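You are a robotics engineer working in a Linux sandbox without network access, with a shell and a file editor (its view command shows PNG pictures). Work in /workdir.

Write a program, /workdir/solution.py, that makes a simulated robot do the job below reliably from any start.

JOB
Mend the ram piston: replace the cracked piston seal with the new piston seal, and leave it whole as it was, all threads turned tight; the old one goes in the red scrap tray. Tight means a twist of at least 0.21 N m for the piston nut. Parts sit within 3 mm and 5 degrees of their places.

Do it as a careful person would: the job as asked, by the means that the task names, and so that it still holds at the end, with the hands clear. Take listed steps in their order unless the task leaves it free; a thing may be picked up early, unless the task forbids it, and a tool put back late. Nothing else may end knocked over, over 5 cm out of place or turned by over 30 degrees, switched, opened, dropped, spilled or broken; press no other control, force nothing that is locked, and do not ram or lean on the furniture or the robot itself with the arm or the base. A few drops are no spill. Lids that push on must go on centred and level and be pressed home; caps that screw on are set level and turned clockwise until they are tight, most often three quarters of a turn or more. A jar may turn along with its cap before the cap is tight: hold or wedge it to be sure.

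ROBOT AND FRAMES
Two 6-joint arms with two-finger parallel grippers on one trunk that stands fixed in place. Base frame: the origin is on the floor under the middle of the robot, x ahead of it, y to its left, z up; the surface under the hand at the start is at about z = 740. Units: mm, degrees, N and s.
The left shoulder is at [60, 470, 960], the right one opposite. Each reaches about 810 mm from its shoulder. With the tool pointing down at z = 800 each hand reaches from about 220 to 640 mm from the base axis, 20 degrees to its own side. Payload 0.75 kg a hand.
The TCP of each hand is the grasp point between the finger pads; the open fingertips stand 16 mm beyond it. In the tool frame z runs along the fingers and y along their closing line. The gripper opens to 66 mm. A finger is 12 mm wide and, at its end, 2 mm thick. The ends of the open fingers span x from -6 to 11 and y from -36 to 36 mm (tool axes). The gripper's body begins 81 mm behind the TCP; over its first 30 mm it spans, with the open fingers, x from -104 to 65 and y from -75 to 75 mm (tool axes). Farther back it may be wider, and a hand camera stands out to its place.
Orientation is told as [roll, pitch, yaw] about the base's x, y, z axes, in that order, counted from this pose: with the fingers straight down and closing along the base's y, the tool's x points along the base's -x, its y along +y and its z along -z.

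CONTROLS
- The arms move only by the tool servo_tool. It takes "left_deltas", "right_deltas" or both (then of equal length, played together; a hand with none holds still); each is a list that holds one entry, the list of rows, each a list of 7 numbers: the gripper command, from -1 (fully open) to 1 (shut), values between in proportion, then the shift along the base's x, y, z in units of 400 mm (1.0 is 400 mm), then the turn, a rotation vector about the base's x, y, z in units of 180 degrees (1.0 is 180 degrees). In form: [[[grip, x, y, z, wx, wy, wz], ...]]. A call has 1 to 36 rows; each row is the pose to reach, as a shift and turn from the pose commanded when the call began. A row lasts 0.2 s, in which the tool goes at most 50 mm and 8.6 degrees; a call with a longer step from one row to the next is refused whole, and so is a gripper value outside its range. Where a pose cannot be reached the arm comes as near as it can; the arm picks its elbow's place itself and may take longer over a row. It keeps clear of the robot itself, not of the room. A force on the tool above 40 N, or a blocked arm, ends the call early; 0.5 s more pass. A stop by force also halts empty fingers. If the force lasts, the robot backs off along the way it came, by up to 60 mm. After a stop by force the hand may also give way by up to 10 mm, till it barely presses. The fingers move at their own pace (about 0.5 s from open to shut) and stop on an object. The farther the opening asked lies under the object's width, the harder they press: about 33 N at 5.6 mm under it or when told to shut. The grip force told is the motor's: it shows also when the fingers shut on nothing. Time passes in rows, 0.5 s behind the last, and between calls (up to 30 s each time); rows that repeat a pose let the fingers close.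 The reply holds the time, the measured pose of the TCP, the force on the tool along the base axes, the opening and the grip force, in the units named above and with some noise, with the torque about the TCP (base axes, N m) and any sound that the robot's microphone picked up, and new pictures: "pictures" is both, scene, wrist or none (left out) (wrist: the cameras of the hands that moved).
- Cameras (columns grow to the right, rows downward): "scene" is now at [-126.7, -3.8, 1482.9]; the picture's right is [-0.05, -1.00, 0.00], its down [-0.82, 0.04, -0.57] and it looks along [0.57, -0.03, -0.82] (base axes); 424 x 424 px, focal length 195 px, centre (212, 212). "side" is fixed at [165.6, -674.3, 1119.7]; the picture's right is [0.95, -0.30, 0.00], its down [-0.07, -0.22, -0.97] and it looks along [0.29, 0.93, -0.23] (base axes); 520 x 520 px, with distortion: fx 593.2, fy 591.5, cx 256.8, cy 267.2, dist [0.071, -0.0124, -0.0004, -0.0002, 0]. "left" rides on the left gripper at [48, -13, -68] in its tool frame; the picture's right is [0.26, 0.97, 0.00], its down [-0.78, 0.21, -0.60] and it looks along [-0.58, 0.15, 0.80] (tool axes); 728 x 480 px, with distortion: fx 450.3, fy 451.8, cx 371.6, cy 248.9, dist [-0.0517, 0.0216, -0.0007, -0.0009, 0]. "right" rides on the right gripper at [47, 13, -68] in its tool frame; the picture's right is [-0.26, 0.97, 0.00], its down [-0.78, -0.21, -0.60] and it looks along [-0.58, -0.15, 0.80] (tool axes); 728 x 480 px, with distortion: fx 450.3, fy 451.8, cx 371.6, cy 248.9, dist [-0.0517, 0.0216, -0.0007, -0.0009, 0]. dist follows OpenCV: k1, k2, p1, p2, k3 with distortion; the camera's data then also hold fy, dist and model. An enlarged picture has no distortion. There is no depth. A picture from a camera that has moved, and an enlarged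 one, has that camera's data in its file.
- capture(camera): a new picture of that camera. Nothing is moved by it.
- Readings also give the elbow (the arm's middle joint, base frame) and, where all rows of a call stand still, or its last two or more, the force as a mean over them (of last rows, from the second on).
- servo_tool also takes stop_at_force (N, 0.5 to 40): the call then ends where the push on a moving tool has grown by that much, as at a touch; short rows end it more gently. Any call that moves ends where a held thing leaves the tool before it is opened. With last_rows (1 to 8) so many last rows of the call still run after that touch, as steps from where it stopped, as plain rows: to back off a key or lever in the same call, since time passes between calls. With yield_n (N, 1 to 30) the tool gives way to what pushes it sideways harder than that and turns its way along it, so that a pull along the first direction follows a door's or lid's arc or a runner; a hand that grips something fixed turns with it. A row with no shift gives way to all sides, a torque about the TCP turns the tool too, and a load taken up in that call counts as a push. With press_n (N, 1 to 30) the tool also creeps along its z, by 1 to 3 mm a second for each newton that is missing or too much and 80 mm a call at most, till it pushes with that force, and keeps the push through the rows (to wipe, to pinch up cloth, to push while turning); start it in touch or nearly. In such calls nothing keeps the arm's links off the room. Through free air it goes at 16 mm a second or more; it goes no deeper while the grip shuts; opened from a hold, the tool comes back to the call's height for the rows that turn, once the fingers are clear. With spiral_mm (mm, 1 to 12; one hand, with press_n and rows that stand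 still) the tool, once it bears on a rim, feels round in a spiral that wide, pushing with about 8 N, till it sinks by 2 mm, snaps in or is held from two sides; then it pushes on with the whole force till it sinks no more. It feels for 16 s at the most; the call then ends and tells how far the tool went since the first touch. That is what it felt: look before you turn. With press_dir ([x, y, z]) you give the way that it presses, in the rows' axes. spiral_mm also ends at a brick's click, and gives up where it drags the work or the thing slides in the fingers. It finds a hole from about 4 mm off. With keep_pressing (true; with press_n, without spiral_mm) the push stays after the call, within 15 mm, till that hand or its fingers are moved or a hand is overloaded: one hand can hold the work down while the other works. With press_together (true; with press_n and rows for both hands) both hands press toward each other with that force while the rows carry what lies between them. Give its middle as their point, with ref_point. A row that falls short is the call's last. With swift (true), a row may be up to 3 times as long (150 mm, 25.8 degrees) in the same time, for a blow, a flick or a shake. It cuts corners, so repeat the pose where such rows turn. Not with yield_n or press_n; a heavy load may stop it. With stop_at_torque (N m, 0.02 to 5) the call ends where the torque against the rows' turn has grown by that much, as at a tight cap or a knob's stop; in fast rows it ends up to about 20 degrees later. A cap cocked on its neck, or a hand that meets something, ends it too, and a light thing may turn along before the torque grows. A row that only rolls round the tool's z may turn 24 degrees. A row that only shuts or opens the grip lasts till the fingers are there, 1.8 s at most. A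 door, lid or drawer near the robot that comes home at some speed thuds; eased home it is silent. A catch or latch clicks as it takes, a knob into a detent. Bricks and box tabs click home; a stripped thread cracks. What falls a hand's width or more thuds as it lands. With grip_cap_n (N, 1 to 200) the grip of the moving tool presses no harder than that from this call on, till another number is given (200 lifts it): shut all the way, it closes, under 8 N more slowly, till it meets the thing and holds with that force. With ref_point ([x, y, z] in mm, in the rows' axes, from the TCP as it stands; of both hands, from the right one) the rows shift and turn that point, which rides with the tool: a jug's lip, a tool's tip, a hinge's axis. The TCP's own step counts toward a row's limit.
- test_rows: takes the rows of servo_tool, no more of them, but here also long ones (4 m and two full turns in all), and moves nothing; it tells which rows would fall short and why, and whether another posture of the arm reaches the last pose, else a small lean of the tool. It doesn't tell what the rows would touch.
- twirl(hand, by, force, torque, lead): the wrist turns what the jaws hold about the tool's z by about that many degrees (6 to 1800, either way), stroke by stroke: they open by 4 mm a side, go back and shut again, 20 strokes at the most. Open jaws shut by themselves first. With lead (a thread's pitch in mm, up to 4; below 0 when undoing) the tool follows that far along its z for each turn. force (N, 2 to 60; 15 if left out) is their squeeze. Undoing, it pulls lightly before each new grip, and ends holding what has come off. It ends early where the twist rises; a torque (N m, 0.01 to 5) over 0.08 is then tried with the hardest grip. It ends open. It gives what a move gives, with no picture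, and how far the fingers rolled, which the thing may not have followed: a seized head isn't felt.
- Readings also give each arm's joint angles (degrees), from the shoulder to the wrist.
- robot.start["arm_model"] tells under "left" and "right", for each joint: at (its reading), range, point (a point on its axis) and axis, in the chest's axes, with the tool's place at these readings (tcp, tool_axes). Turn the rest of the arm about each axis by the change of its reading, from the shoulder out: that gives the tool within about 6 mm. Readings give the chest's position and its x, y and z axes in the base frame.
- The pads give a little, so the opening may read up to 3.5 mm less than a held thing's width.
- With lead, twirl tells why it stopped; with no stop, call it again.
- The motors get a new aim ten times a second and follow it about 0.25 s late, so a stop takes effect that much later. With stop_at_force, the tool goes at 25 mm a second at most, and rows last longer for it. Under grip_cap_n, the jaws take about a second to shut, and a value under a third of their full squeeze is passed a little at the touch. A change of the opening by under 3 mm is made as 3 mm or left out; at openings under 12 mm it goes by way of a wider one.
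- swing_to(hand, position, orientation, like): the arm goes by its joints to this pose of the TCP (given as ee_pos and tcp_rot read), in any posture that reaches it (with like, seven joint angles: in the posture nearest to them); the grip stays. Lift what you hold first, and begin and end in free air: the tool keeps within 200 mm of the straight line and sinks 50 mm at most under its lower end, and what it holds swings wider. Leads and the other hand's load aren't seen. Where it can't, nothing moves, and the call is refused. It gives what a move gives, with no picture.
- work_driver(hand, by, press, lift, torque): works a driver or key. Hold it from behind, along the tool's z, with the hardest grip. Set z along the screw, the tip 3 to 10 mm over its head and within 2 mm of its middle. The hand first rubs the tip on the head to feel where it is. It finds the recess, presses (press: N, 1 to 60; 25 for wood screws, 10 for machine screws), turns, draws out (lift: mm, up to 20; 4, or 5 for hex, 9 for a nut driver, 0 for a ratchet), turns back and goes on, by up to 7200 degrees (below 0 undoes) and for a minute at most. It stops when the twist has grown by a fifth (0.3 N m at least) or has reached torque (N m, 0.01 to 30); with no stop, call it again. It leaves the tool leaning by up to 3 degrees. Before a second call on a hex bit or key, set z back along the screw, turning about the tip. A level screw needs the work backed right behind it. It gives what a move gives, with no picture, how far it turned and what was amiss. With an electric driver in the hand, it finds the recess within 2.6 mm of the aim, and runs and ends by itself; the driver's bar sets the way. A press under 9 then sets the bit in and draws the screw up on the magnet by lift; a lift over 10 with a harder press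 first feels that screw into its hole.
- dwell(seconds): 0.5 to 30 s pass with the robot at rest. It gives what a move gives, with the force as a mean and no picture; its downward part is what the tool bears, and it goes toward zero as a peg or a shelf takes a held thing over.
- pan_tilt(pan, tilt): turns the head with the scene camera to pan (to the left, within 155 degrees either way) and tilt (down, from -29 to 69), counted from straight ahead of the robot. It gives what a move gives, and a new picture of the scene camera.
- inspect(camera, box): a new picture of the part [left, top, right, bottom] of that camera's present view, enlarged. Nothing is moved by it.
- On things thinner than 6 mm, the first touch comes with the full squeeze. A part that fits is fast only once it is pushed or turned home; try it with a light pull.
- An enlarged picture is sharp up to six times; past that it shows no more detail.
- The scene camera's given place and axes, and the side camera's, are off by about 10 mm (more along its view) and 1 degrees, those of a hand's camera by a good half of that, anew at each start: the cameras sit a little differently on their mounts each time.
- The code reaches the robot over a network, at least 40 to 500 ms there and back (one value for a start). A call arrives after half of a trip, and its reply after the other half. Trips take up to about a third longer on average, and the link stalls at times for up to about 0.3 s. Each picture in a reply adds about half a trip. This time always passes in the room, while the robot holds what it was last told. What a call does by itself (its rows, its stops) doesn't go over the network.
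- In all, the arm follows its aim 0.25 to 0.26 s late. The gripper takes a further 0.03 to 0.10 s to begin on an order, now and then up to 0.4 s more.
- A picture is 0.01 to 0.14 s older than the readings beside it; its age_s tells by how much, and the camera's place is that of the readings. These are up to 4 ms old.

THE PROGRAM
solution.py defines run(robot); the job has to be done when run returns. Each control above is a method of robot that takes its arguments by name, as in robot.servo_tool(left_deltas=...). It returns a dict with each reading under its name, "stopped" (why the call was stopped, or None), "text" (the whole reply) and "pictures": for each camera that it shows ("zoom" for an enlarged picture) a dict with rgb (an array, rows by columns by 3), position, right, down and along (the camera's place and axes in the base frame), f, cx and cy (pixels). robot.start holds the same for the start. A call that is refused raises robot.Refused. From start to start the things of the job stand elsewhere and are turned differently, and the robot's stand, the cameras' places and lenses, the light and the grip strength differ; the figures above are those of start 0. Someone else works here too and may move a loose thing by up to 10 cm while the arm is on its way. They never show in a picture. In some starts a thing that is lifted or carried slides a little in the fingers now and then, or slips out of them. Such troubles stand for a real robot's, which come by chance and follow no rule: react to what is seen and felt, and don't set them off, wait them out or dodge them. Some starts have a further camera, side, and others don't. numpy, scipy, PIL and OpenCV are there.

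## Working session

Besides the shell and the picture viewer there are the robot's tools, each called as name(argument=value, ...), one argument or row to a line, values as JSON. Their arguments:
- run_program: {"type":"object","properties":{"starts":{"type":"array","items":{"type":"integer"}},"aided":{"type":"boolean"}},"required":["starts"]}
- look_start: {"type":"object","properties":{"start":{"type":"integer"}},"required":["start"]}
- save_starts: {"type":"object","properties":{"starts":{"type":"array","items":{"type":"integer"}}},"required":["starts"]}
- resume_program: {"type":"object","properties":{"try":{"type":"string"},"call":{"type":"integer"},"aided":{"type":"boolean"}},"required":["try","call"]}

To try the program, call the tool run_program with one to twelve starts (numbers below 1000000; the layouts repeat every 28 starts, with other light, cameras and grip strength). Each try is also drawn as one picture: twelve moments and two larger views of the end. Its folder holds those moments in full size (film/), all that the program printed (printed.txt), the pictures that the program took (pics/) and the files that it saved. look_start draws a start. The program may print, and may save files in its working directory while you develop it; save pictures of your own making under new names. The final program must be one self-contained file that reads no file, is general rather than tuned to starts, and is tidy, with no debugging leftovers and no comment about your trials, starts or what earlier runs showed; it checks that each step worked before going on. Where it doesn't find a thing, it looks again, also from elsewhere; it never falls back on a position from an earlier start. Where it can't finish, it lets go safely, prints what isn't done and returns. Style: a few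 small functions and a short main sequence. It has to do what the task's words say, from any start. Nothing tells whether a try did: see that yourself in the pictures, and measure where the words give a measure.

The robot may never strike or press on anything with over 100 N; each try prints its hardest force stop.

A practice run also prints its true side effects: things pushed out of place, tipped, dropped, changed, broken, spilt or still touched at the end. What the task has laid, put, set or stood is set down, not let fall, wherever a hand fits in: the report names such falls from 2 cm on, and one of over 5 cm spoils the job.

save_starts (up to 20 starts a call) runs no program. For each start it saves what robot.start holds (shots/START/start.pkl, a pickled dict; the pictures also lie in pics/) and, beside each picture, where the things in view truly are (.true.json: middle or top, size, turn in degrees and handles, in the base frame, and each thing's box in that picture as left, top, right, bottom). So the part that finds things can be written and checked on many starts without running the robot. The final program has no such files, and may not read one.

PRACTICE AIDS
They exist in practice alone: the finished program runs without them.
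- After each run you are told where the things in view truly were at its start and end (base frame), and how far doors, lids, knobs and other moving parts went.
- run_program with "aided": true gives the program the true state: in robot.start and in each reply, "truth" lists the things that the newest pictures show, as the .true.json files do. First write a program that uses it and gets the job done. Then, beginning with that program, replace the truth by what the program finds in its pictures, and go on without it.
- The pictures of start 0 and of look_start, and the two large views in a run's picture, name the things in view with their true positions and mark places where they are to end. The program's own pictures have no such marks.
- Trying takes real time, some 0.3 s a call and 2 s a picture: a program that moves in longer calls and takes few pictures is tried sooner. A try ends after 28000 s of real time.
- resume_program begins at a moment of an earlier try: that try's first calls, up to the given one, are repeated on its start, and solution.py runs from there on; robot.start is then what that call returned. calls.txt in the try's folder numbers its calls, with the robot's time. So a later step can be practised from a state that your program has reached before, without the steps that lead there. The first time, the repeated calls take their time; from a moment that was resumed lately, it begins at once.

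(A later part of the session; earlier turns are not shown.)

View /workdir/t.png

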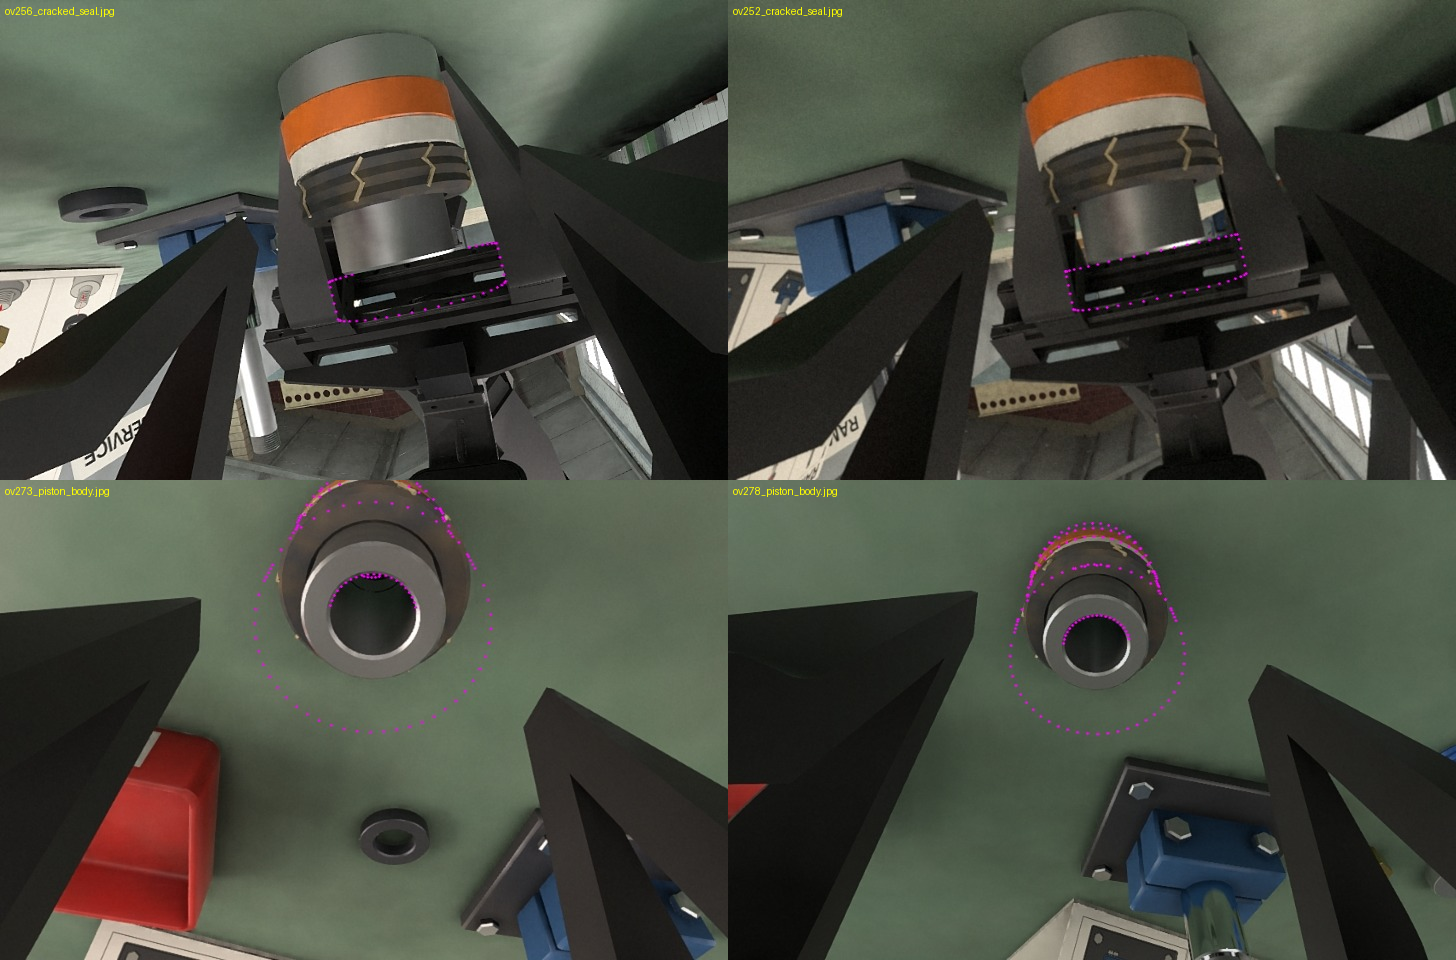

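```bash
cd /workdir && for s in 3 13 16; do echo == $s; sed -n '/>> .* mount piston/,/>> .* bring new/p' runs/030_start$s/printed.txt | cut -c1-175; done
```

```text
== 3
>> #317 t 631 mount piston body
KEEP k0317 #317 t 630.6
>> #317 t 631 take_aim piston body
    #320 l settle(1) miss [ 0.7  0.2 -2.5  0.1  0.2  0. ] [462.7 177.8 993.8] [ 0.1 -0.1 -0. ] F [-7.7, 5.3, -6.0] Tz 0.01 w 33.6
    #321 fit piston body on left q 0.67 [460.  176.4 933.1] [  1.6   2.7 176.3] moved [ 0.3 -0.1  0.4] tilt 2.1
    #321 fit ram on table q 0.88 [459.8 176.4 739.5] [ -0.7  -0.1 177.9] moved [-0.3 -0.6  0.9] tilt 0.5
      truth [('piston bo', [461.0, 181.0, 964.0], 0)]
>> #321 t 640 thread piston body
    #325 l settle(4) miss [-0.3 -0.  -0.8  0.1  0.2  0.1] [459.6 175.6 979.7] [ 1.4 -1.8 -0.1] F [2.5, -2.0, -3.7] Tz -0.07 w 33.6
    #335 l feel_in(14) miss [ 0.3  1.   6.1 -0.4 -0.3  0.2] [459.1 174.5 967.9] [ 2.3 -0.9 -0.2] F [-4.2, 4.4, -4.6] Tz -0.11 w 33.6
    #347 l push(12) -85.9 -> 56.1 [461.9 175.5 938.1] [ 1.9 -1.2  0.1] F [4.0, -3.2, 6.1] Tz -0.08 w 33.6
>> #348 t 688 lift_off piston body
    #352 l push(4) 46.1 -> -1.4 [462.5 173.7 985.4] [ 1.8 -1.5  0.7] F [3.9, -2.7, -3.1] Tz 0.1 w 33.6
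      truth [('piston bo', [461.0, 181.0, 964.0], 0)]
piston body: it did not slide down; trying again
>> #352 t 696 recover piston body
>> #353 t 697 mount piston body
KEEP k0353 #353 t 697.1
>> #353 t 697 take_aim piston body
    #355 fit piston body on left q 0.73 [457.9 174.5 929.2] [ -0.3   0.5 177.3] moved [-0.2 -0.3  0.2] tilt 0.4
    #355 fit ram on table q 0.85 [457.3 175.8 740.3] [  0.6   0.1 178.2] moved [-0.5 -0.3  0.7] tilt 0.4
      truth [('piston bo', [458.0, 179.0, 959.0], 2)]
>> #355 t 700 thread piston body
    #363 l settle(8) miss [ 1.4 -0.3  0.3 -0.1 -0.3 -0. ] [459.2 175.6 979.2] [ 2.  -1.3  0. ] F [-3.4, 3.2, -4.3] Tz -0.06 w 33.6
    #370 l feel_in(15) miss [-0.   0.6  6.7 -0.4 -0.4  0.1] [460.8 174.6 967.8] [ 2.6 -0.8 -0.1] F [-1.9, 2.8, -3.2] Tz -0.04 w 33.6
    #393 l push(23) -85.3 -> 5.7 [461.7 175.8 888.2] [ 2.2 -0.7  0.3] F [5.4, -2.3, -0.4] Tz 0.02 w 33.6
    #395 l jaws(1) 66.0 [461.3 176.8 885.5] [ 2.3 -1.   0.2] F [3.9, -3.0, -1.8] Tz -0.08 w 65.6
    #398 l settle(2) miss [-1.6  1.1 -0.9  0.5  0.7 -0.1] [464.7 175.2 920.4] [-0.5 -0.7  0.1] F [1.5, -2.3, 1.9] Tz 0.05 w 65.6
    #399 fit piston body on ram q 0.66 [459.6 176.8 826.6] [ -2.6  -1.4 176.7] moved [0.  0.5 2.1] tilt 1.9
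      truth [('piston bo', [460.0, 180.0, 854.0], 0)]
>> #399 t 776 bring new seal
>> #626 t 1194 mount piston nut
KEEP k0626 #626 t 1193.7
>> #626 t 1194 take_aim piston nut
    #629 fit piston nut on left q 0.89 [460.1 176.4 931.5] [-0.6  0.1 -0.9] moved [0.1 0.4 0.8] tilt 0.7
    #629 fit ram on table q 0.65 [459.4 177.4 739.5] [  0.2  -0.3 177.4] moved [0.  0.2 0.8] tilt 0.2
      truth [('piston nu', [460.0, 179.0, 940.0], 1)]
>> #629 t 1201 thread piston nut
    #631 l settle(2) miss [-0.2  0.3  0.9  0.1  0.  -0.1] [462.7 176.  934.9] [ 0.5 -0.4  0.1] F [4.7, -3.1, 0.9] Tz -0.03 w 28.8
    #637 l feel_in(8) miss [-0.6 -0.3  4.3 -0.2 -0.  -0. ] [462.9 176.8 926.5] [1.2 0.1 0. ] F [0.7, 0.0, 0.9] Tz -0.02 w 28.8
    #641 l push(4) -4.2 -> 2.4 [463.1 176.6 924.7] [1.3 0.3 0. ] F [0.9, 1.2, 12.9] Tz -0.06 w 29.0
    #643 l jaws(1) 66.0 [463.  176.8 924.8] [1.4 0.3 0. ] F [2.6, -2.7, 0.8] Tz -0.06 w 66.0
    #645 l settle(1) miss [-2.1 -1.6 -0.9 -0.   0.1 -0.1] [466.  178.6 962.4] [ 0.  -0.1 -0.2] F [-0.4, -0.9, -0.6] Tz -0.04 w 66.0
    #646 fit piston nut on ram q 0.92 [460.2 177.1 906.4] [-0.2  2.5  0.6] moved [-0.2  0.1 -0.6] tilt 2.5
      truth [('piston nu', [460.0, 180.0, 915.0], 0)]
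    #647 l roll(1) -20.0 [464.8 178.9 962.9] [  0.1   0.3 -19.9] F [-4.0, 3.2, -2.4] Tz 0.09 w 66.0
    #648 l jaws(1) 50.0 [466.7 178.6 964.4] [ -0.   -0.2 -20. ] F [0.2, -0.2, -0.4] Tz 0.08 w 50.0
    #649 l roll(1) 140.6 [466.9 177.8 964.7] [ -0.4   0.  119.7] F [2.6, -0.8, -0.1] Tz -0.07 w 50.0
    #655 l settle(6) miss [ 0.6 -0.7  0.8 -0.1 -0.1  0.2] [459.1 177.5 926.2] [  0.2  -0.1 120.4] F [-1.5, 0.5, -0.1] Tz -0.01 w 50.0
    #656 l jaws(1) 0.0 [459.8 178.1 926.4] [ -0.   -0.2 120.4] F [-2.1, 1.0, 0.5] Tz -0.05 w 28.8
    #659 l push(3) -4.0 -> 3.8 [460.2 177.7 926.2] [ -0.2  -0.2 120.4] F [1.3, -0.3, 5.3] Tz 0.03 w 28.8
    #660 l roll(1) -120.0 [461.9 177.  925.8] [-0.6 -0.6  1.3] F [4.2, -1.5, 2.0] Tz 0.11 w 28.8
    #661 l roll(1) -120.0 [460.  175.7 925. ] [  -0.5   -0.7 -118.9] F [1.7, -0.6, 0.2] Tz 0.08 w 28.8
    #662 l roll(1) -90.0 [459.5 177.5 924.6] [  0.    0.2 151.6] F [2.1, -1.1, 5.6] Tz 0.14 w 28.8
    #664 l jaws(1) 50.0 [459.9 177.9 924.9] [ -0.   -0.1 151.5] F [-0.4, 0.9, -1.5] Tz -0.08 w 49.8
    #666 l roll(2) 300.3 [460.2 177.  926.7] [-0.2  0.1 91.3] F [0.6, 0.3, -1.1] Tz -0.08 w 49.8
    #667 l jaws(1) 0.0 [460.7 177.1 926.8] [-0.3  0.1 91.7] F [0.5, 0.5, 0.2] Tz -0.12 w 29.2
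    #668 l push(1) -4.0 -> 3.9 [460.7 177.1 926.7] [-0.7 -0.  91.9] F [5.3, -2.9, 5.8] Tz -0.07 w 29.2
    #669 l roll(1) -120.0 [460.8 176.8 926. ] [ -0.5  -0.5 -27. ] F [-1.0, 1.5, 0.2] Tz 0.12 w 29.2
    #670 l roll(1) -120.0 [460.5 176.8 925.5] [   0.1   -0.9 -147.1] F [-2.9, 2.0, 0.2] Tz 0.12 w 29.2
    #671 l roll(1) -61.5 [460.6 176.9 925.2] [ -0.4   0.7 151.4] F [-1.3, 1.3, -0.3] Tz 0.09 w 29.2
    #673 l jaws(1) 50.0 [460.6 176.9 925.2] [ -0.5   0.7 152. ] F [1.2, -0.9, 0.0] Tz -0.08 w 50.0
    #675 l roll(2) 300.0 [462.3 175.9 925.2] [-1.2  0.2 91.5] F [3.7, -3.1, 0.1] Tz -0.06 w 50.0
    #681 l settle(6) miss [ 0.7  0.2 -0.   0.1  0.1  0.1] [459.  176.6 923.8] [-0.2 -0.  91.9] F [4.8, -4.0, 0.6] Tz 0.03 w 50.0
    #682 l jaws(1) 0.0 [460.6 177.2 923.7] [-0.4 -0.1 92. ] F [4.7, -3.7, -0.1] Tz -0.02 w 29.2
    #683 l push(1) -4.0 -> 3.8 [460.8 177.2 923.5] [-0.6 -0.1 92. ] F [6.7, -6.3, 4.1] Tz 0.02 w 29.2
    #684 l roll(1) -120.0 [460.6 177.  923.1] [ -0.7  -0.3 -27.8] F [2.6, -1.8, -0.2] Tz 0.08 w 29.2
    #685 l roll(1) -120.0 [460.2 176.9 922.7] [  -0.2   -0.5 -147.3] F [2.9, -1.1, -0.1] Tz 0.09 w 29.2
    #686 l roll(1) -61.3 [460.7 177.1 922.3] [ -0.2   0.5 151.8] F [5.0, -3.2, 1.3] Tz 0.11 w 29.2
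    #688 l jaws(1) 50.0 [458.8 178.  922.5] [  0.6   0.3 151.5] F [0.2, 0.7, -0.7] Tz -0.11 w 50.0
    #690 l roll(2) 299.9 [459.7 178.1 923.1] [ 0.   0.3 90.8] F [1.3, -1.0, -0.1] Tz -0.07 w 50.0
    #698 l settle(8) miss [ 0.4 -0.7 -0.1 -0.3 -0.2 -0.2] [459.3 177.5 922.6] [ 0.3 -0.1 91.6] F [-2.5, 2.5, 0.4] Tz -0.04 w 50.0
    #699 l jaws(1) 0.0 [460.7 176.5 922.7] [-0.2 -0.2 91.7] F [-3.6, 2.6, -0.3] Tz -0.02 w 29.2
    #702 l push(3) -4.0 -> 3.9 [460.8 176.5 922.6] [-0.3 -0.1 91.7] F [7.7, -4.3, 7.8] Tz -0.02 w 29.2
    #703 l roll(1) -120.0 [460.5 176.9 921.7] [ -0.2  -0.1 -28.1] F [-2.9, 2.4, 0.7] Tz 0.15 w 29.2
    #704 l roll(1) -120.0 [460.9 176.9 921.4] [  -0.1   -0.2 -147.6] F [-3.0, 3.4, 0.5] Tz 0.1 w 29.2
    #705 l roll(1) -60.9 [460.9 176.5 921.1] [  0.1   0.3 151.3] F [-0.3, 0.5, 0.4] Tz 0.1 w 29.2
    #707 l jaws(1) 50.0 [461.9 176.2 921.3] [ -0.3   0.6 151.2] F [0.7, -1.0, -0.1] Tz -0.01 w 50.0
    #709 l roll(2) 299.8 [462.5 175.9 921.4] [-0.6  0.2 90.5] F [-2.9, 2.3, -0.4] Tz -0.06 w 50.0
    #713 l settle(4) miss [-0.4  0.6  0.1 -0.   0.  -0. ] [460.1 176.2 920.8] [-0.  -0.1 91. ] F [2.8, -1.6, -0.5] Tz 0.07 w 50.0
    #714 l jaws(1) 0.0 [460.8 176.5 920.9] [-0.2 -0.1 90.6] F [4.8, -1.3, -0.1] Tz -0.03 w 29.2
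    #718 l push(4) -4.0 -> 3.9 [460.9 176.5 920.8] [-0.3 -0.1 90.7] F [3.4, -2.5, 3.3] Tz 0.0 w 29.2
    #719 l roll(1) -120.0 [460.1 177.  920.5] [ -0.2  -0.1 -28.7] F [2.5, -0.8, 1.7] Tz 0.08 w 29.2
   !! #720 stopped in row 13 (left hand): the torque grew by the amount asked; the commanded pose is now the measured one []
    #720 l roll(1) -120.0 [461.  177.1 919.9] [   0.2   -0.1 -142.5] F [0.6, 1.9, 0.1] Tz -0.5 w 29.2
    #721 l roll(1) -3.0 [461.  177.2 919.8] [  -0.1   -0.2 -143.1] F [-2.8, 2.2, -0.1] Tz 0.58 w 29.2
    #722 l roll(1) -3.0 [461.2 177.2 919.8] [  -0.1   -0.3 -145.8] F [0.8, -1.5, -0.2] Tz 0.66 w 29.2
    #724 l jaws(1) 50.0 [460.  177.9 919.7] [  -0.3    0.1 -145.1] F [-2.7, 1.8, 0.6] Tz -0.08 w 50.0
    #725 l jaws(1) 66.0 [461.3 176.9 919.8] [  -0.    -0.4 -144.9] F [3.1, -2.5, 0.9] Tz -0.12 w 66.0
    #726 l roll(1) 108.0 [460.9 175.5 919.1] [ -0.7  -0.3 -37.5] F [4.1, -3.2, 0.5] Tz -0.08 w 66.0
    #729 fit piston nut on ram q 0.81 [461.4 177.2 899.3] [  -1.4    0.3 -144.3] moved [-0.1  1.2 -1. ] tilt 1.1
      truth [('piston nu', [460.0, 180.0, 909.0], 0)]
>> #729 t 1403 clear_hands 
    #732 l settle(1) miss [ 0.  -1.6 -0.2 -0.  -0.1 -0.2] [ 400.   331.6 1020.2] [0.  0.1 0.2] F [1.3, -0.3, 1.2] Tz -0.05 w 66.0
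cpu 38.066312919000005
== 13
>> #331 t 556 mount piston body
KEEP k0331 #331 t 555.8
>> #331 t 556 take_aim piston body
    #334 l settle(1) miss [ 1.6 -0.2 -2.  -0.  -0.1  0.4] [459.5 129.  994.1] [ 0.4  0.3 -0.4] F [-7.8, 6.3, -6.3] Tz 0.08 w 33.6
    #335 fit piston body on left q 0.75 [456.9 128.4 935.2] [-1.2  0.3 -2.9] moved [0.5 0.4 0.3] tilt 1.2
    #335 fit ram on table q 0.86 [457.7 127.9 741.2] [ 0.1 -0.2 -2.3] moved [-0.4  0.3  0.4] tilt 0.2
      truth [('piston bo', [459.0, 131.0, 964.0], 0)]
>> #335 t 564 thread piston body
    #343 l settle(8) miss [ 0.1  1.1  0.7  0.2 -0.1  0. ] [458.6 126.2 978.5] [ 0.9 -0.4 -0. ] F [-2.0, 1.6, -3.9] Tz 0.02 w 33.6
    #351 l feel_in(16) miss [-0.9  1.   5.9 -0.2 -0.4  0.1] [459.7 126.2 968.3] [ 1.7  0.3 -0.1] F [-6.5, 5.3, -5.7] Tz -0.01 w 33.6
    #369 l push(18) -86.1 -> 9.0 [460.5 126.6 891.2] [ 1.5  0.2 -0.1] F [1.6, -0.8, -0.8] Tz -0.01 w 33.6
>> #370 t 614 lift_off piston body
    #377 l push(7) 94.9 -> -0.0 [460.7 127.  984.2] [1.5 0.  0.2] F [-3.0, 1.5, -4.5] Tz 0.0 w 33.7
      truth [('piston bo', [459.0, 131.0, 964.0], 0)]
piston body: it did not slide down; trying again
>> #377 t 625 recover piston body
>> #378 t 627 mount piston body
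KEEP k0378 #378 t 626.6
>> #378 t 627 take_aim piston body
    #381 fit piston body on left q 0.74 [460.  126.3 932.8] [-0.6 -0.7 -4.6] moved [ 0.3 -0.4 -0. ] tilt 0.9
    #381 fit ram on table q 0.89 [455.8 127.6 741.8] [ 0.1  0.3 -2. ] moved [-0.8 -0.1  0.5] tilt 0.3
      truth [('piston bo', [462.0, 129.0, 962.0], 1)]
>> #381 t 631 thread piston body
    #389 l settle(8) miss [ 1.  -1.4  1.4 -0.5 -0.2  0. ] [458.4 128.2 978.3] [ 2.1  0.1 -0. ] F [-7.7, 5.9, -6.4] Tz -0.01 w 33.7
    #395 l feel_in(14) miss [-0.5  0.8  5.1 -0.1 -0.1  0. ] [460.1 125.9 969.6] [ 2.1  0.4 -0. ] F [-2.3, 1.4, -2.6] Tz 0.04 w 33.7
    #415 l push(20) -86.9 -> 1.8 [460.7 126.4 884.5] [ 2.   0.3 -0.3] F [3.7, -2.7, 9.3] Tz -0.03 w 33.7
    #417 l jaws(1) 66.0 [461.3 126.1 884.4] [ 1.6  0.1 -0.3] F [1.4, -1.2, 0.0] Tz 0.04 w 65.8
    #419 fit piston body on ram q 0.77 [458.  126.6 828. ] [-1.  -1.1 -1.4] moved [-0.4 -0.4  2.9] tilt 1.5
      truth [('piston bo', [460.0, 130.0, 854.0], 0)]
>> #419 t 685 bring new seal
>> #668 t 1068 mount piston nut
KEEP k0668 #668 t 1068.0
>> #668 t 1068 take_aim piston nut
    #671 l settle(1) miss [ 0.  -0.1  0.1 -0.1 -0.2  0.1] [461.5 127.1 952.1] [-0.1  0.2 -0.1] F [-3.0, 2.0, -0.8] Tz -0.02 w 28.9
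    #672 fit piston nut on left q 0.97 [458.7 126.4 933. ] [-0.2  0.1 -0.6] moved [-0.4 -0.3  0.2] tilt 0.2
    #672 fit ram on table q 0.66 [458.2 127.3 740.8] [-0.  -0.1 -2.5] moved [-0.1 -0.1 -0.8] tilt 0.1
      truth [('piston nu', [460.0, 129.0, 940.0], 0)]
>> #672 t 1076 thread piston nut
    #680 l settle(8) miss [-0.2  1.2  1.1  0.3  0.1  0. ] [461.7 125.9 937. ] [-0.6 -0.5 -0. ] F [3.6, -2.9, 0.8] Tz 0.07 w 28.9
    #686 l feel_in(14) miss [-0.8 -0.2  5.1 -0.1 -0.1  0. ] [462.1 127.5 928. ] [ 0.   0.1 -0. ] F [-4.3, 4.1, -1.6] Tz 0.02 w 28.9
    #687 l push(1) -3.4 -> 3.2 [462.3 127.4 927.8] [ 0. -0. -0.] F [1.5, -1.1, 10.0] Tz -0.05 w 28.9
    #689 l jaws(1) 66.0 [462.3 128.1 927.7] [ 0.1 -0.1 -0. ] F [1.8, -1.6, 1.1] Tz -0.01 w 65.9
    #691 l settle(1) miss [-1.1  0.2  0.9 -0.   0.1  0.2] [463.1 127.4 962.8] [ 0.  -0.1 -0.7] F [7.7, -6.8, 1.1] Tz 0.01 w 65.9
    #692 fit piston nut on ram q 0.83 [458.2 127.9 908.6] [-0.6  1.6  0.6] moved [-0.4  0.3 -0.6] tilt 1.7
      truth [('piston nu', [460.0, 130.0, 915.0], 0)]
    #693 l roll(1) -20.0 [462.7 128.  963.2] [  0.1  -0.  -20. ] F [1.6, -2.4, -0.6] Tz 0.07 w 65.9
    #694 l jaws(1) 50.0 [461.4 128.9 963.7] [  0.3   0.4 -20.4] F [-4.1, 1.7, -2.2] Tz 0.09 w 49.9
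    #695 l roll(1) 141.0 [463.5 128.1 967.6] [ -0.2  -0.3 119.6] F [4.7, -3.8, 1.9] Tz -0.03 w 49.9
    #698 l settle(3) miss [-0.1 -0.2 -0.7  0.2  0.  -0.1] [457.8 127.6 929. ] [ -0.2   0.2 120.7] F [2.5, -1.7, 0.2] Tz 0.04 w 49.9
    #699 l jaws(1) 0.0 [458.4 128.  929.1] [ -0.1   0.  120.8] F [2.6, -0.7, 0.5] Tz 0.06 w 29.0
    #703 l push(4) -4.0 -> 3.9 [458.4 128.  929. ] [ -0.2  -0.1 120.7] F [-4.2, 4.8, 0.1] Tz 0.06 w 29.0
    #704 l roll(1) -120.0 [460.  127.5 928.6] [-0.7 -0.6  0.9] F [5.2, -2.3, 3.9] Tz 0.12 w 29.0
    #705 l roll(1) -120.0 [458.3 126.6 927.9] [  -0.5   -1.2 -119.1] F [2.2, -1.8, 1.7] Tz 0.11 w 29.0
    #706 l roll(1) -91.9 [458.  128.  927.5] [  0.    0.5 148.9] F [-0.4, 0.7, -0.3] Tz 0.08 w 28.9
    #708 l jaws(1) 50.0 [457.1 128.5 928.4] [  0.4   0.3 148.8] F [-3.6, 2.3, -1.2] Tz 0.09 w 49.9
    #710 l roll(2) 299.9 [458.5 127.7 927.6] [-0.5  0.1 87.8] F [4.5, -1.8, 0.1] Tz -0.06 w 49.9
    #711 l jaws(1) 0.0 [459.  127.9 927.7] [-0.5  0.1 88. ] F [0.8, 0.0, 0.1] Tz -0.01 w 29.2
    #715 l push(4) -4.0 -> 3.6 [459.  128.  927.3] [-0.6  0.1 88. ] F [1.8, -0.4, 2.9] Tz -0.04 w 29.2
    #716 l roll(1) -120.0 [459.2 127.3 927.3] [ -0.8  -0.8 -31.1] F [-1.4, 1.8, 0.2] Tz 0.08 w 29.0
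    #717 l roll(1) -120.0 [458.4 127.5 926.5] [  -0.3   -1.4 -151.1] F [-0.7, 0.3, 0.5] Tz 0.1 w 29.2
    #718 l roll(1) -59.7 [458.4 127.9 926.2] [ -0.2   1.1 149.5] F [0.3, 0.3, 0.1] Tz 0.09 w 29.2
    #720 l jaws(1) 50.0 [457.8 128.3 926.2] [  0.    0.9 149.8] F [1.1, -1.9, -1.4] Tz -0.07 w 50.2
    #722 l roll(2) 300.6 [457.6 128.4 926.1] [-0.3  0.6 89.9] F [-0.2, 0.4, -1.9] Tz -0.07 w 50.2
    #723 l jaws(1) 0.0 [458.9 128.4 926.2] [-0.6  0.6 90.2] F [-0.7, 1.0, 0.4] Tz -0.05 w 29.0
    #726 l push(3) -4.0 -> 3.8 [459.1 128.3 926. ] [-0.9  0.5 90.4] F [6.0, -2.8, 7.0] Tz -0.07 w 29.0
    #727 l roll(1) -120.0 [459.8 127.2 925.8] [ -1.2  -1.  -28.9] F [5.4, -4.7, 3.0] Tz 0.08 w 29.0
    #728 l roll(1) -120.0 [457.9 127.3 925.2] [  -0.5   -1.9 -149. ] F [-1.3, 2.1, -0.1] Tz 0.09 w 29.0
    #729 l roll(1) -61.7 [458.  128.1 924.9] [ -0.2   1.6 149.6] F [1.0, -0.1, -0.2] Tz 0.17 w 29.0
    #731 l jaws(1) 50.0 [457.9 127.2 925. ] [ -0.3   1.8 149.8] F [2.8, -2.1, -0.1] Tz -0.06 w 50.0
    #733 l roll(2) 300.2 [457.4 128.  922.9] [-0.8  1.  89.7] F [1.7, -1.8, -1.6] Tz -0.07 w 50.0
    #737 l settle(4) miss [ 0.4  0.8 -0.3  0.  -0.1  0.1] [457.3 126.6 924.3] [ 0.   0.1 89.9] F [-4.7, 4.6, -1.8] Tz 0.04 w 50.0
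    #738 l jaws(1) 0.0 [459.  126.8 924.3] [-0.2 -0.1 89.9] F [2.6, -1.9, 3.2] Tz -0.03 w 29.2
    #741 l push(3) -4.0 -> 3.9 [459.1 126.8 924.2] [-0.3 -0.1 89.9] F [1.5, -2.1, 8.8] Tz -0.02 w 29.2
    #742 l roll(1) -120.0 [458.5 127.6 923.7] [ -0.3  -0.1 -29.5] F [-4.1, 4.6, 5.0] Tz 0.08 w 29.2
    #743 l roll(1) -120.0 [459.5 127.9 923.2] [  -0.3   -0.2 -149.5] F [-0.1, -0.4, 3.5] Tz 0.1 w 29.2
    #744 l roll(1) -61.5 [459.8 126.9 922.8] [  0.3   0.3 149. ] F [-0.3, 0.0, 5.9] Tz 0.12 w 29.2
    #746 l jaws(1) 50.0 [460.3 126.5 922.9] [  0.1   0.3 148.9] F [-0.5, -0.5, -0.3] Tz 0.02 w 50.2
    #748 l roll(2) 300.1 [461.  127.3 923.8] [ 0.1  0.  88.4] F [-5.5, 5.5, -2.0] Tz -0.07 w 50.2
    #750 l settle(2) miss [-0.9 -0.4 -0.6  0.2  0.1 -0.5] [458.6 127.8 923.2] [-0.2  0.  89.5] F [3.0, -1.6, -0.5] Tz 0.05 w 50.2
    #751 l jaws(1) 0.0 [459.  128.2 923.2] [-0.2 -0.1 89.4] F [1.0, -2.2, -0.2] Tz 0.1 w 29.0
    #752 l push(1) -4.0 -> 4.0 [459.3 128.2 923.2] [-0.3 -0.1 89.4] F [5.0, -4.5, 5.3] Tz 0.1 w 29.0
    #753 l roll(1) -120.0 [459.9 127.  922.9] [ -0.7  -0.6 -30.2] F [1.2, -1.5, -0.4] Tz 0.06 w 29.0
   !! #754 stopped in row 12 (left hand): the torque grew by the amount asked; the commanded pose is now the measured one []
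    #754 l roll(1) -120.0 [458.1 126.4 922.5] [  -0.3   -1.2 -130.4] F [2.9, -2.2, 3.1] Tz -0.5 w 29.0
    #755 l roll(1) -3.0 [458.1 126.4 922.5] [  -0.3   -1.2 -130.6] F [4.5, -3.7, 2.8] Tz 0.6 w 28.9
    #757 l jaws(1) 50.0 [457.2 126.1 922.4] [  -0.8   -1.3 -129.5] F [-2.2, 2.4, -1.2] Tz -0.05 w 49.9
    #758 l jaws(1) 66.0 [457.4 125.9 922.5] [  -0.7   -1.4 -129.4] F [-1.4, -0.3, -0.3] Tz -0.07 w 65.9
    #759 l roll(1) 90.4 [457.7 124.7 921.7] [ -1.5  -0.6 -39.4] F [3.5, -3.2, 0.6] Tz -0.05 w 65.9
    #762 l settle(1) miss [-1.2  0.4  0.9  0.3  0.3 -0.2] [464.2 124.7 956. ] [ -0.3  -0.3 -10.8] F [1.1, -0.8, 0.5] Tz 0.01 w 65.9
    #763 fit piston nut on ram q 0.81 [458.9 128.2 901.6] [ 1.4  1.2 49.7] moved [-0.6  2.4 -0.8] tilt 1.8
      truth [('piston nu', [460.0, 130.0, 909.0], 0)]
>> #763 t 1234 clear_hands 
    #766 l settle(1) miss [ 1.1 -0.3  1.4 -0.3 -0.5  0.1] [ 398.9  330.3 1018.6] [ 0.3  0.5 -0.1] F [3.4, -1.7, 1.5] Tz -0.04 w 65.9
cpu 38.008007169
== 16
>> #329 t 560 mount piston body
KEEP k0329 #329 t 560.2
>> #329 t 560 take_aim piston body
    #332 l settle(1) miss [ 2.2  0.3 -3.1 -0.2 -0.   0.3] [462.8 183.3 992.3] [ 0.2  0.1 -0.3] F [-1.8, 1.4, -4.0] Tz 0.01 w 33.5
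    #333 fit piston body on left q 0.66 [460.1 181.8 933.8] [-1.6  1.2  5.3] moved [ 0.3 -1.   0.3] tilt 2.0
    #333 fit ram on table q 0.87 [462.8 183.3 739.6] [ 0.1 -0.7  1.5] moved [1.1 0.1 0.6] tilt 0.7
      truth [('piston bo', [460.0, 180.0, 964.0], 0)]
>> #333 t 569 thread piston body
    #335 l settle(2) miss [-0.4 -0.3  0.4  0.1  0.2  0.1] [461.5 182.8 976.2] [ 1.4 -1.7 -0.1] F [5.9, -4.7, -2.0] Tz -0.05 w 33.5
    #344 l feel_in(11) miss [-0.3  0.8  6.9 -0.3 -0.5  0.3] [461.5 181.6 964.7] [ 2.1 -0.7 -0.3] F [-3.6, 3.2, -4.9] Tz -0.02 w 33.5
    #365 l push(21) -85.1 -> 17.5 [462.6 183.2 897.1] [ 2.  -0.7  0.3] F [5.7, -2.9, -0.5] Tz 0.08 w 33.6
>> #366 t 615 lift_off piston body
    #373 l push(7) 84.6 -> -2.6 [460.7 183.4 984.2] [ 2.2 -0.6  0.8] F [-2.5, 2.3, -5.8] Tz -0.01 w 33.6
      truth [('piston bo', [460.0, 180.0, 964.0], 0)]
piston body: it did not slide down; trying again
>> #373 t 627 recover piston body
>> #374 t 628 mount piston body
KEEP k0374 #374 t 628.0
>> #374 t 628 take_aim piston body
    #376 fit piston body on left q 0.64 [461.7 182.7 927.9] [-0.8 -1.2  5.3] moved [ 2.  -0.6 -0.7] tilt 1.4
    #376 fit ram on table q 0.88 [459.3 182.6 740.1] [-0.   0.2  1.4] moved [-0.2 -0.2  0.5] tilt 0.2
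      truth [('piston bo', [459.0, 180.0, 958.0], 2)]
>> #376 t 630 thread piston body
    #384 l settle(8) miss [ 0.1 -0.4 -0.1 -0.  -0.1  0.2] [461.2 182.6 977.9] [ 2.3 -0.1 -0.2] F [0.3, -1.0, -5.1] Tz 0.01 w 33.5
    #394 l feel_in(18) miss [-0.9  0.9  5.8 -0.2 -0.5  0.2] [462.4 181.2 967. ] [ 2.8  0.8 -0.2] F [-1.1, 0.7, -1.9] Tz 0.01 w 33.5
    #415 l push(21) -86.2 -> 1.8 [463.  182.8 882.6] [ 2.8  0.8 -0.2] F [-0.1, -0.6, 6.6] Tz -0.01 w 33.4
    #417 l jaws(1) 66.0 [464.1 182.8 884.2] [ 2.8  0.4 -0.3] F [3.7, -2.9, -1.5] Tz -0.01 w 66.0
    #419 l settle(1) miss [ 0.8 -0.4 -3.5  0.1  0.1 -0. ] [463.9 184.  921.9] [-0.1 -0.1  0. ] F [-3.6, 2.3, -0.1] Tz 0.05 w 66.0
    #420 fit piston body on ram q 0.75 [460.8 182.4 825.5] [-1.2 -0.2  5. ] moved [-0.4 -1.3  2.1] tilt 1.3
      truth [('piston bo', [460.0, 180.0, 854.0], 0)]
>> #420 t 693 bring new seal
>> #648 t 1045 mount piston nut
KEEP k0648 #648 t 1045.0
>> #648 t 1045 take_aim piston nut
    #651 fit piston nut on left q 0.94 [461.  182.3 930.5] [-0.7  1.5 -0.2] moved [1.4 0.3 0.6] tilt 1.6
    #651 fit ram on table q 0.76 [457.2 182.6 739.9] [0.  1.3 1.2] moved [-2.9  0.1 -0.2] tilt 1.3
      truth [('piston nu', [460.0, 179.0, 939.0], 1)]
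>> #651 t 1051 thread piston nut
    #653 l settle(2) miss [ 0.6 -0.2  0.7 -0.  -0.  -0. ] [464.3 182.3 937.2] [ 0.6 -1.7  0. ] F [-1.6, 1.2, -0.6] Tz -0.08 w 28.9
    #659 l feel_in(8) miss [ 0.3 -0.3  4.  -0.1  0.1  0.1] [464.4 182.6 928.9] [ 1.  -1.3 -0.1] F [0.7, 0.0, 2.1] Tz -0.04 w 28.9
    #663 l push(4) -4.5 -> 2.4 [465.1 183.2 926.8] [ 1.2 -0.9  0.1] F [-0.7, 1.4, 13.2] Tz -0.01 w 29.0
    #665 l jaws(1) 66.0 [465.2 182.7 926.7] [ 1.  -1.   0.1] F [2.0, -1.2, 0.4] Tz -0.01 w 66.0
    #667 fit piston nut on ram q 0.91 [461.7 183.  906.7] [-0.5  2.1  0.3] moved [-0.2 -0.4 -0.4] tilt 2.1
      truth [('piston nu', [460.0, 180.0, 915.0], 0)]
    #668 l roll(1) -20.0 [465.4 181.5 958.6] [  0.1  -0.  -19.6] F [3.3, -3.1, 0.2] Tz 0.06 w 66.0
    #669 l jaws(1) 50.0 [465.3 181.5 958.7] [  0.1  -0.1 -20.2] F [1.1, -1.0, -1.3] Tz 0.07 w 50.0
    #670 l roll(1) 140.6 [464.5 182.  961.5] [  0.5   0.2 119.7] F [0.1, 0.7, -1.1] Tz -0.05 w 50.0
    #672 l settle(2) miss [-0.7  0.2  0.7  0.2  0.2 -0.4] [462.5 182.4 926.6] [ -0.4   0.1 120.8] F [3.5, -2.0, -0.1] Tz 0.02 w 50.0
    #673 l jaws(1) 0.0 [462.2 182.9 926.8] [ -0.2   0.  120.8] F [-0.7, 0.8, 0.2] Tz -0.05 w 29.2
    #676 l push(3) -4.0 -> 3.9 [462.3 182.7 926.7] [ -0.2  -0.  120.7] F [4.6, -2.8, 6.6] Tz -0.05 w 29.2
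    #677 l roll(1) -120.0 [461.2 183.3 926.5] [ 0.2 -0.1  1.1] F [0.9, -1.0, 4.3] Tz 0.1 w 29.2
    #678 l roll(1) -120.0 [462.9 184.2 925.8] [   0.2   -0.3 -119.1] F [3.1, -2.4, 6.0] Tz 0.08 w 29.2
    #679 l roll(1) -88.9 [463.1 183.  925.4] [ -0.3   0.6 152.4] F [-0.3, 0.9, 0.4] Tz 0.1 w 29.2
    #681 l jaws(1) 50.0 [462.3 183.8 925.4] [  0.    0.2 152.2] F [0.4, -0.3, -0.7] Tz -0.02 w 50.2
    #683 l roll(2) 299.6 [461.7 184.3 924.9] [ 0.1  0.  91.1] F [-0.5, 1.1, -1.1] Tz -0.03 w 50.2
    #685 l settle(2) miss [-0.5 -0.  -1.4  0.1  0.1 -0.5] [462.3 182.6 927.2] [-0.2 -0.  92.3] F [-1.1, 0.8, 0.1] Tz 0.08 w 50.2
    #686 l jaws(1) 0.0 [462.2 182.5 927.3] [-0.1 -0.1 92.2] F [-5.2, 4.0, 0.0] Tz 0.1 w 29.2
    #687 l push(1) -4.0 -> 3.9 [462.3 182.6 927.2] [-0.2 -0.2 92.1] F [1.0, -1.1, 4.3] Tz 0.05 w 29.2
    #688 l roll(1) -120.0 [461.6 183.5 926.5] [  0.2  -0.4 -27.6] F [0.1, 0.3, 7.5] Tz 0.08 w 29.2
    #689 l roll(1) -120.0 [463.  183.7 926. ] [   0.4   -0.6 -147.2] F [1.2, 0.0, 2.5] Tz 0.07 w 29.2
    #690 l roll(1) -60.2 [462.8 183.  925.5] [ -0.7   0.7 152.7] F [-0.8, 2.5, 0.1] Tz 0.06 w 29.2
    #692 l jaws(1) 50.0 [463.3 182.5 925.5] [ -1.    0.9 152.1] F [-0.5, 0.0, 0.9] Tz -0.02 w 50.2
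    #694 l roll(2) 299.5 [462.5 183.4 924.8] [-0.6  0.  91.3] F [-2.1, 1.1, -1.5] Tz -0.05 w 50.2
    #695 l settle(1) miss [ 0.1 -0.5 -0.7 -0.1 -0.1 -0.6] [461.7 183.1 924.7] [ 0.1  0.  92.3] F [-3.5, 1.6, -0.6] Tz -0.04 w 50.2
    #696 l jaws(1) 0.0 [462.1 182.6 924.7] [-0.1  0.1 92.3] F [-1.3, 1.3, -0.4] Tz -0.04 w 29.2
    #699 l push(3) -4.0 -> 4.0 [462.2 182.7 924.7] [-0.1  0.1 92.3] F [-0.4, 0.3, 5.3] Tz -0.1 w 29.2
    #700 l roll(1) -120.0 [461.6 183.6 924.2] [  0.1  -0.1 -26.9] F [-2.4, 2.4, 7.2] Tz 0.06 w 29.2
    #701 l roll(1) -120.0 [462.9 184.1 923.7] [   0.3   -0.5 -146.9] F [0.6, 1.1, 2.0] Tz 0.09 w 29.2
    #702 l roll(1) -60.6 [463.1 182.9 923.2] [ -0.3   0.7 152.8] F [-3.3, 3.3, -0.2] Tz 0.05 w 29.2
    #704 l jaws(1) 50.0 [463.4 182.4 923.2] [ -0.4   0.7 152.5] F [-2.5, 1.9, 0.2] Tz -0.04 w 50.2
    #706 l roll(2) 299.4 [462.8 182.5 921.9] [-0.6  0.2 91.3] F [-2.3, 2.4, -1.0] Tz -0.08 w 50.2
    #707 l jaws(1) 0.0 [462.3 182.4 922. ] [-0.5  0.4 91.9] F [-3.4, 1.7, -0.8] Tz -0.08 w 29.2
    #708 l push(1) -4.0 -> 3.9 [462.4 182.4 921.9] [-0.5  0.3 91.9] F [-1.1, 0.9, 4.1] Tz -0.01 w 29.2
    #709 l roll(1) -120.0 [461.6 183.7 921.2] [ -0.4  -0.2 -27.3] F [-2.5, 1.2, 6.2] Tz 0.09 w 29.2
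    #710 l roll(1) -120.0 [463.1 184.1 920.6] [   0.    -1.1 -147.4] F [-2.9, 3.0, 0.3] Tz 0.11 w 29.2
    #711 l roll(1) -60.1 [462.9 183.1 920.3] [ -0.4   1.3 152.7] F [-2.5, 3.5, 0.7] Tz 0.07 w 29.2
    #713 l jaws(1) 50.0 [463.2 182.7 920.3] [ -0.6   1.5 153.3] F [-0.4, 0.2, 0.5] Tz -0.03 w 50.2
    #715 l roll(2) 299.9 [462.8 183.1 920.1] [-0.9  0.7 93.3] F [0.4, -0.2, -0.3] Tz -0.03 w 50.2
    #716 l settle(1) miss [ 0.3 -0.1 -0.9 -0.1 -0.2 -0.3] [461.5 182.7 921.6] [ 0.2  0.1 93.5] F [-2.8, 2.3, -1.4] Tz 0.02 w 50.2
    #717 l jaws(1) 0.0 [462.1 182.6 921.5] [-0.1 -0.  93.5] F [1.5, -0.7, 0.0] Tz 0.0 w 29.2
    #721 l push(4) -4.0 -> 4.0 [462.3 182.6 921.5] [ 0.2  0.1 93.5] F [-0.5, 0.7, 5.5] Tz 0.02 w 29.2
    #722 l roll(1) -120.0 [461.6 183.9 920.7] [  0.1  -0.2 -26.2] F [-1.2, 0.2, 7.7] Tz 0.09 w 29.2
   !! #723 stopped in row 13 (left hand): the torque grew by the amount asked; the commanded pose is now the measured one []
    #723 l roll(1) -120.0 [462.9 183.9 920.3] [  -0.    -0.5 -144.4] F [-2.0, 2.2, -0.6] Tz -0.45 w 29.2
    #724 l roll(1) -3.0 [462.9 184.  920.3] [  -0.    -0.5 -144.9] F [-1.3, 0.6, -0.3] Tz 0.56 w 29.2
    #725 l roll(1) -3.0 [463.  184.1 920.3] [  -0.2   -0.6 -147.7] F [-1.0, -0.8, 0.6] Tz 0.66 w 29.2
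    #727 l jaws(1) 50.0 [463.1 184.4 920.3] [  -0.    -0.5 -146.8] F [0.4, -0.1, -0.2] Tz -0.08 w 50.2
    #728 l jaws(1) 66.0 [462.5 184.  920.3] [  -0.3   -0.6 -146.6] F [-1.5, 0.9, -0.7] Tz -0.04 w 66.0
    #729 l roll(1) 110.9 [462.1 183.1 914.7] [ -1.2  -0.4 -36.6] F [5.9, -4.8, -1.1] Tz -0.06 w 66.0
    #732 fit piston nut on ram q 0.81 [462.  182.9 900.6] [  -0.5   -1.5 -145.3] moved [-1.2 -0.8  0.6] tilt 1.2
      truth [('piston nu', [460.0, 180.0, 909.0], 0)]
>> #732 t 1195 clear_hands 
    #735 l settle(1) miss [ 1.3 -1.4  0.9 -0.3 -0.2  0.1] [ 398.7  331.4 1019.1] [ 0.3  0.2 -0.1] F [-1.0, -0.4, 0.5] Tz -0.01 w 66.0
cpu 37.201658323
```

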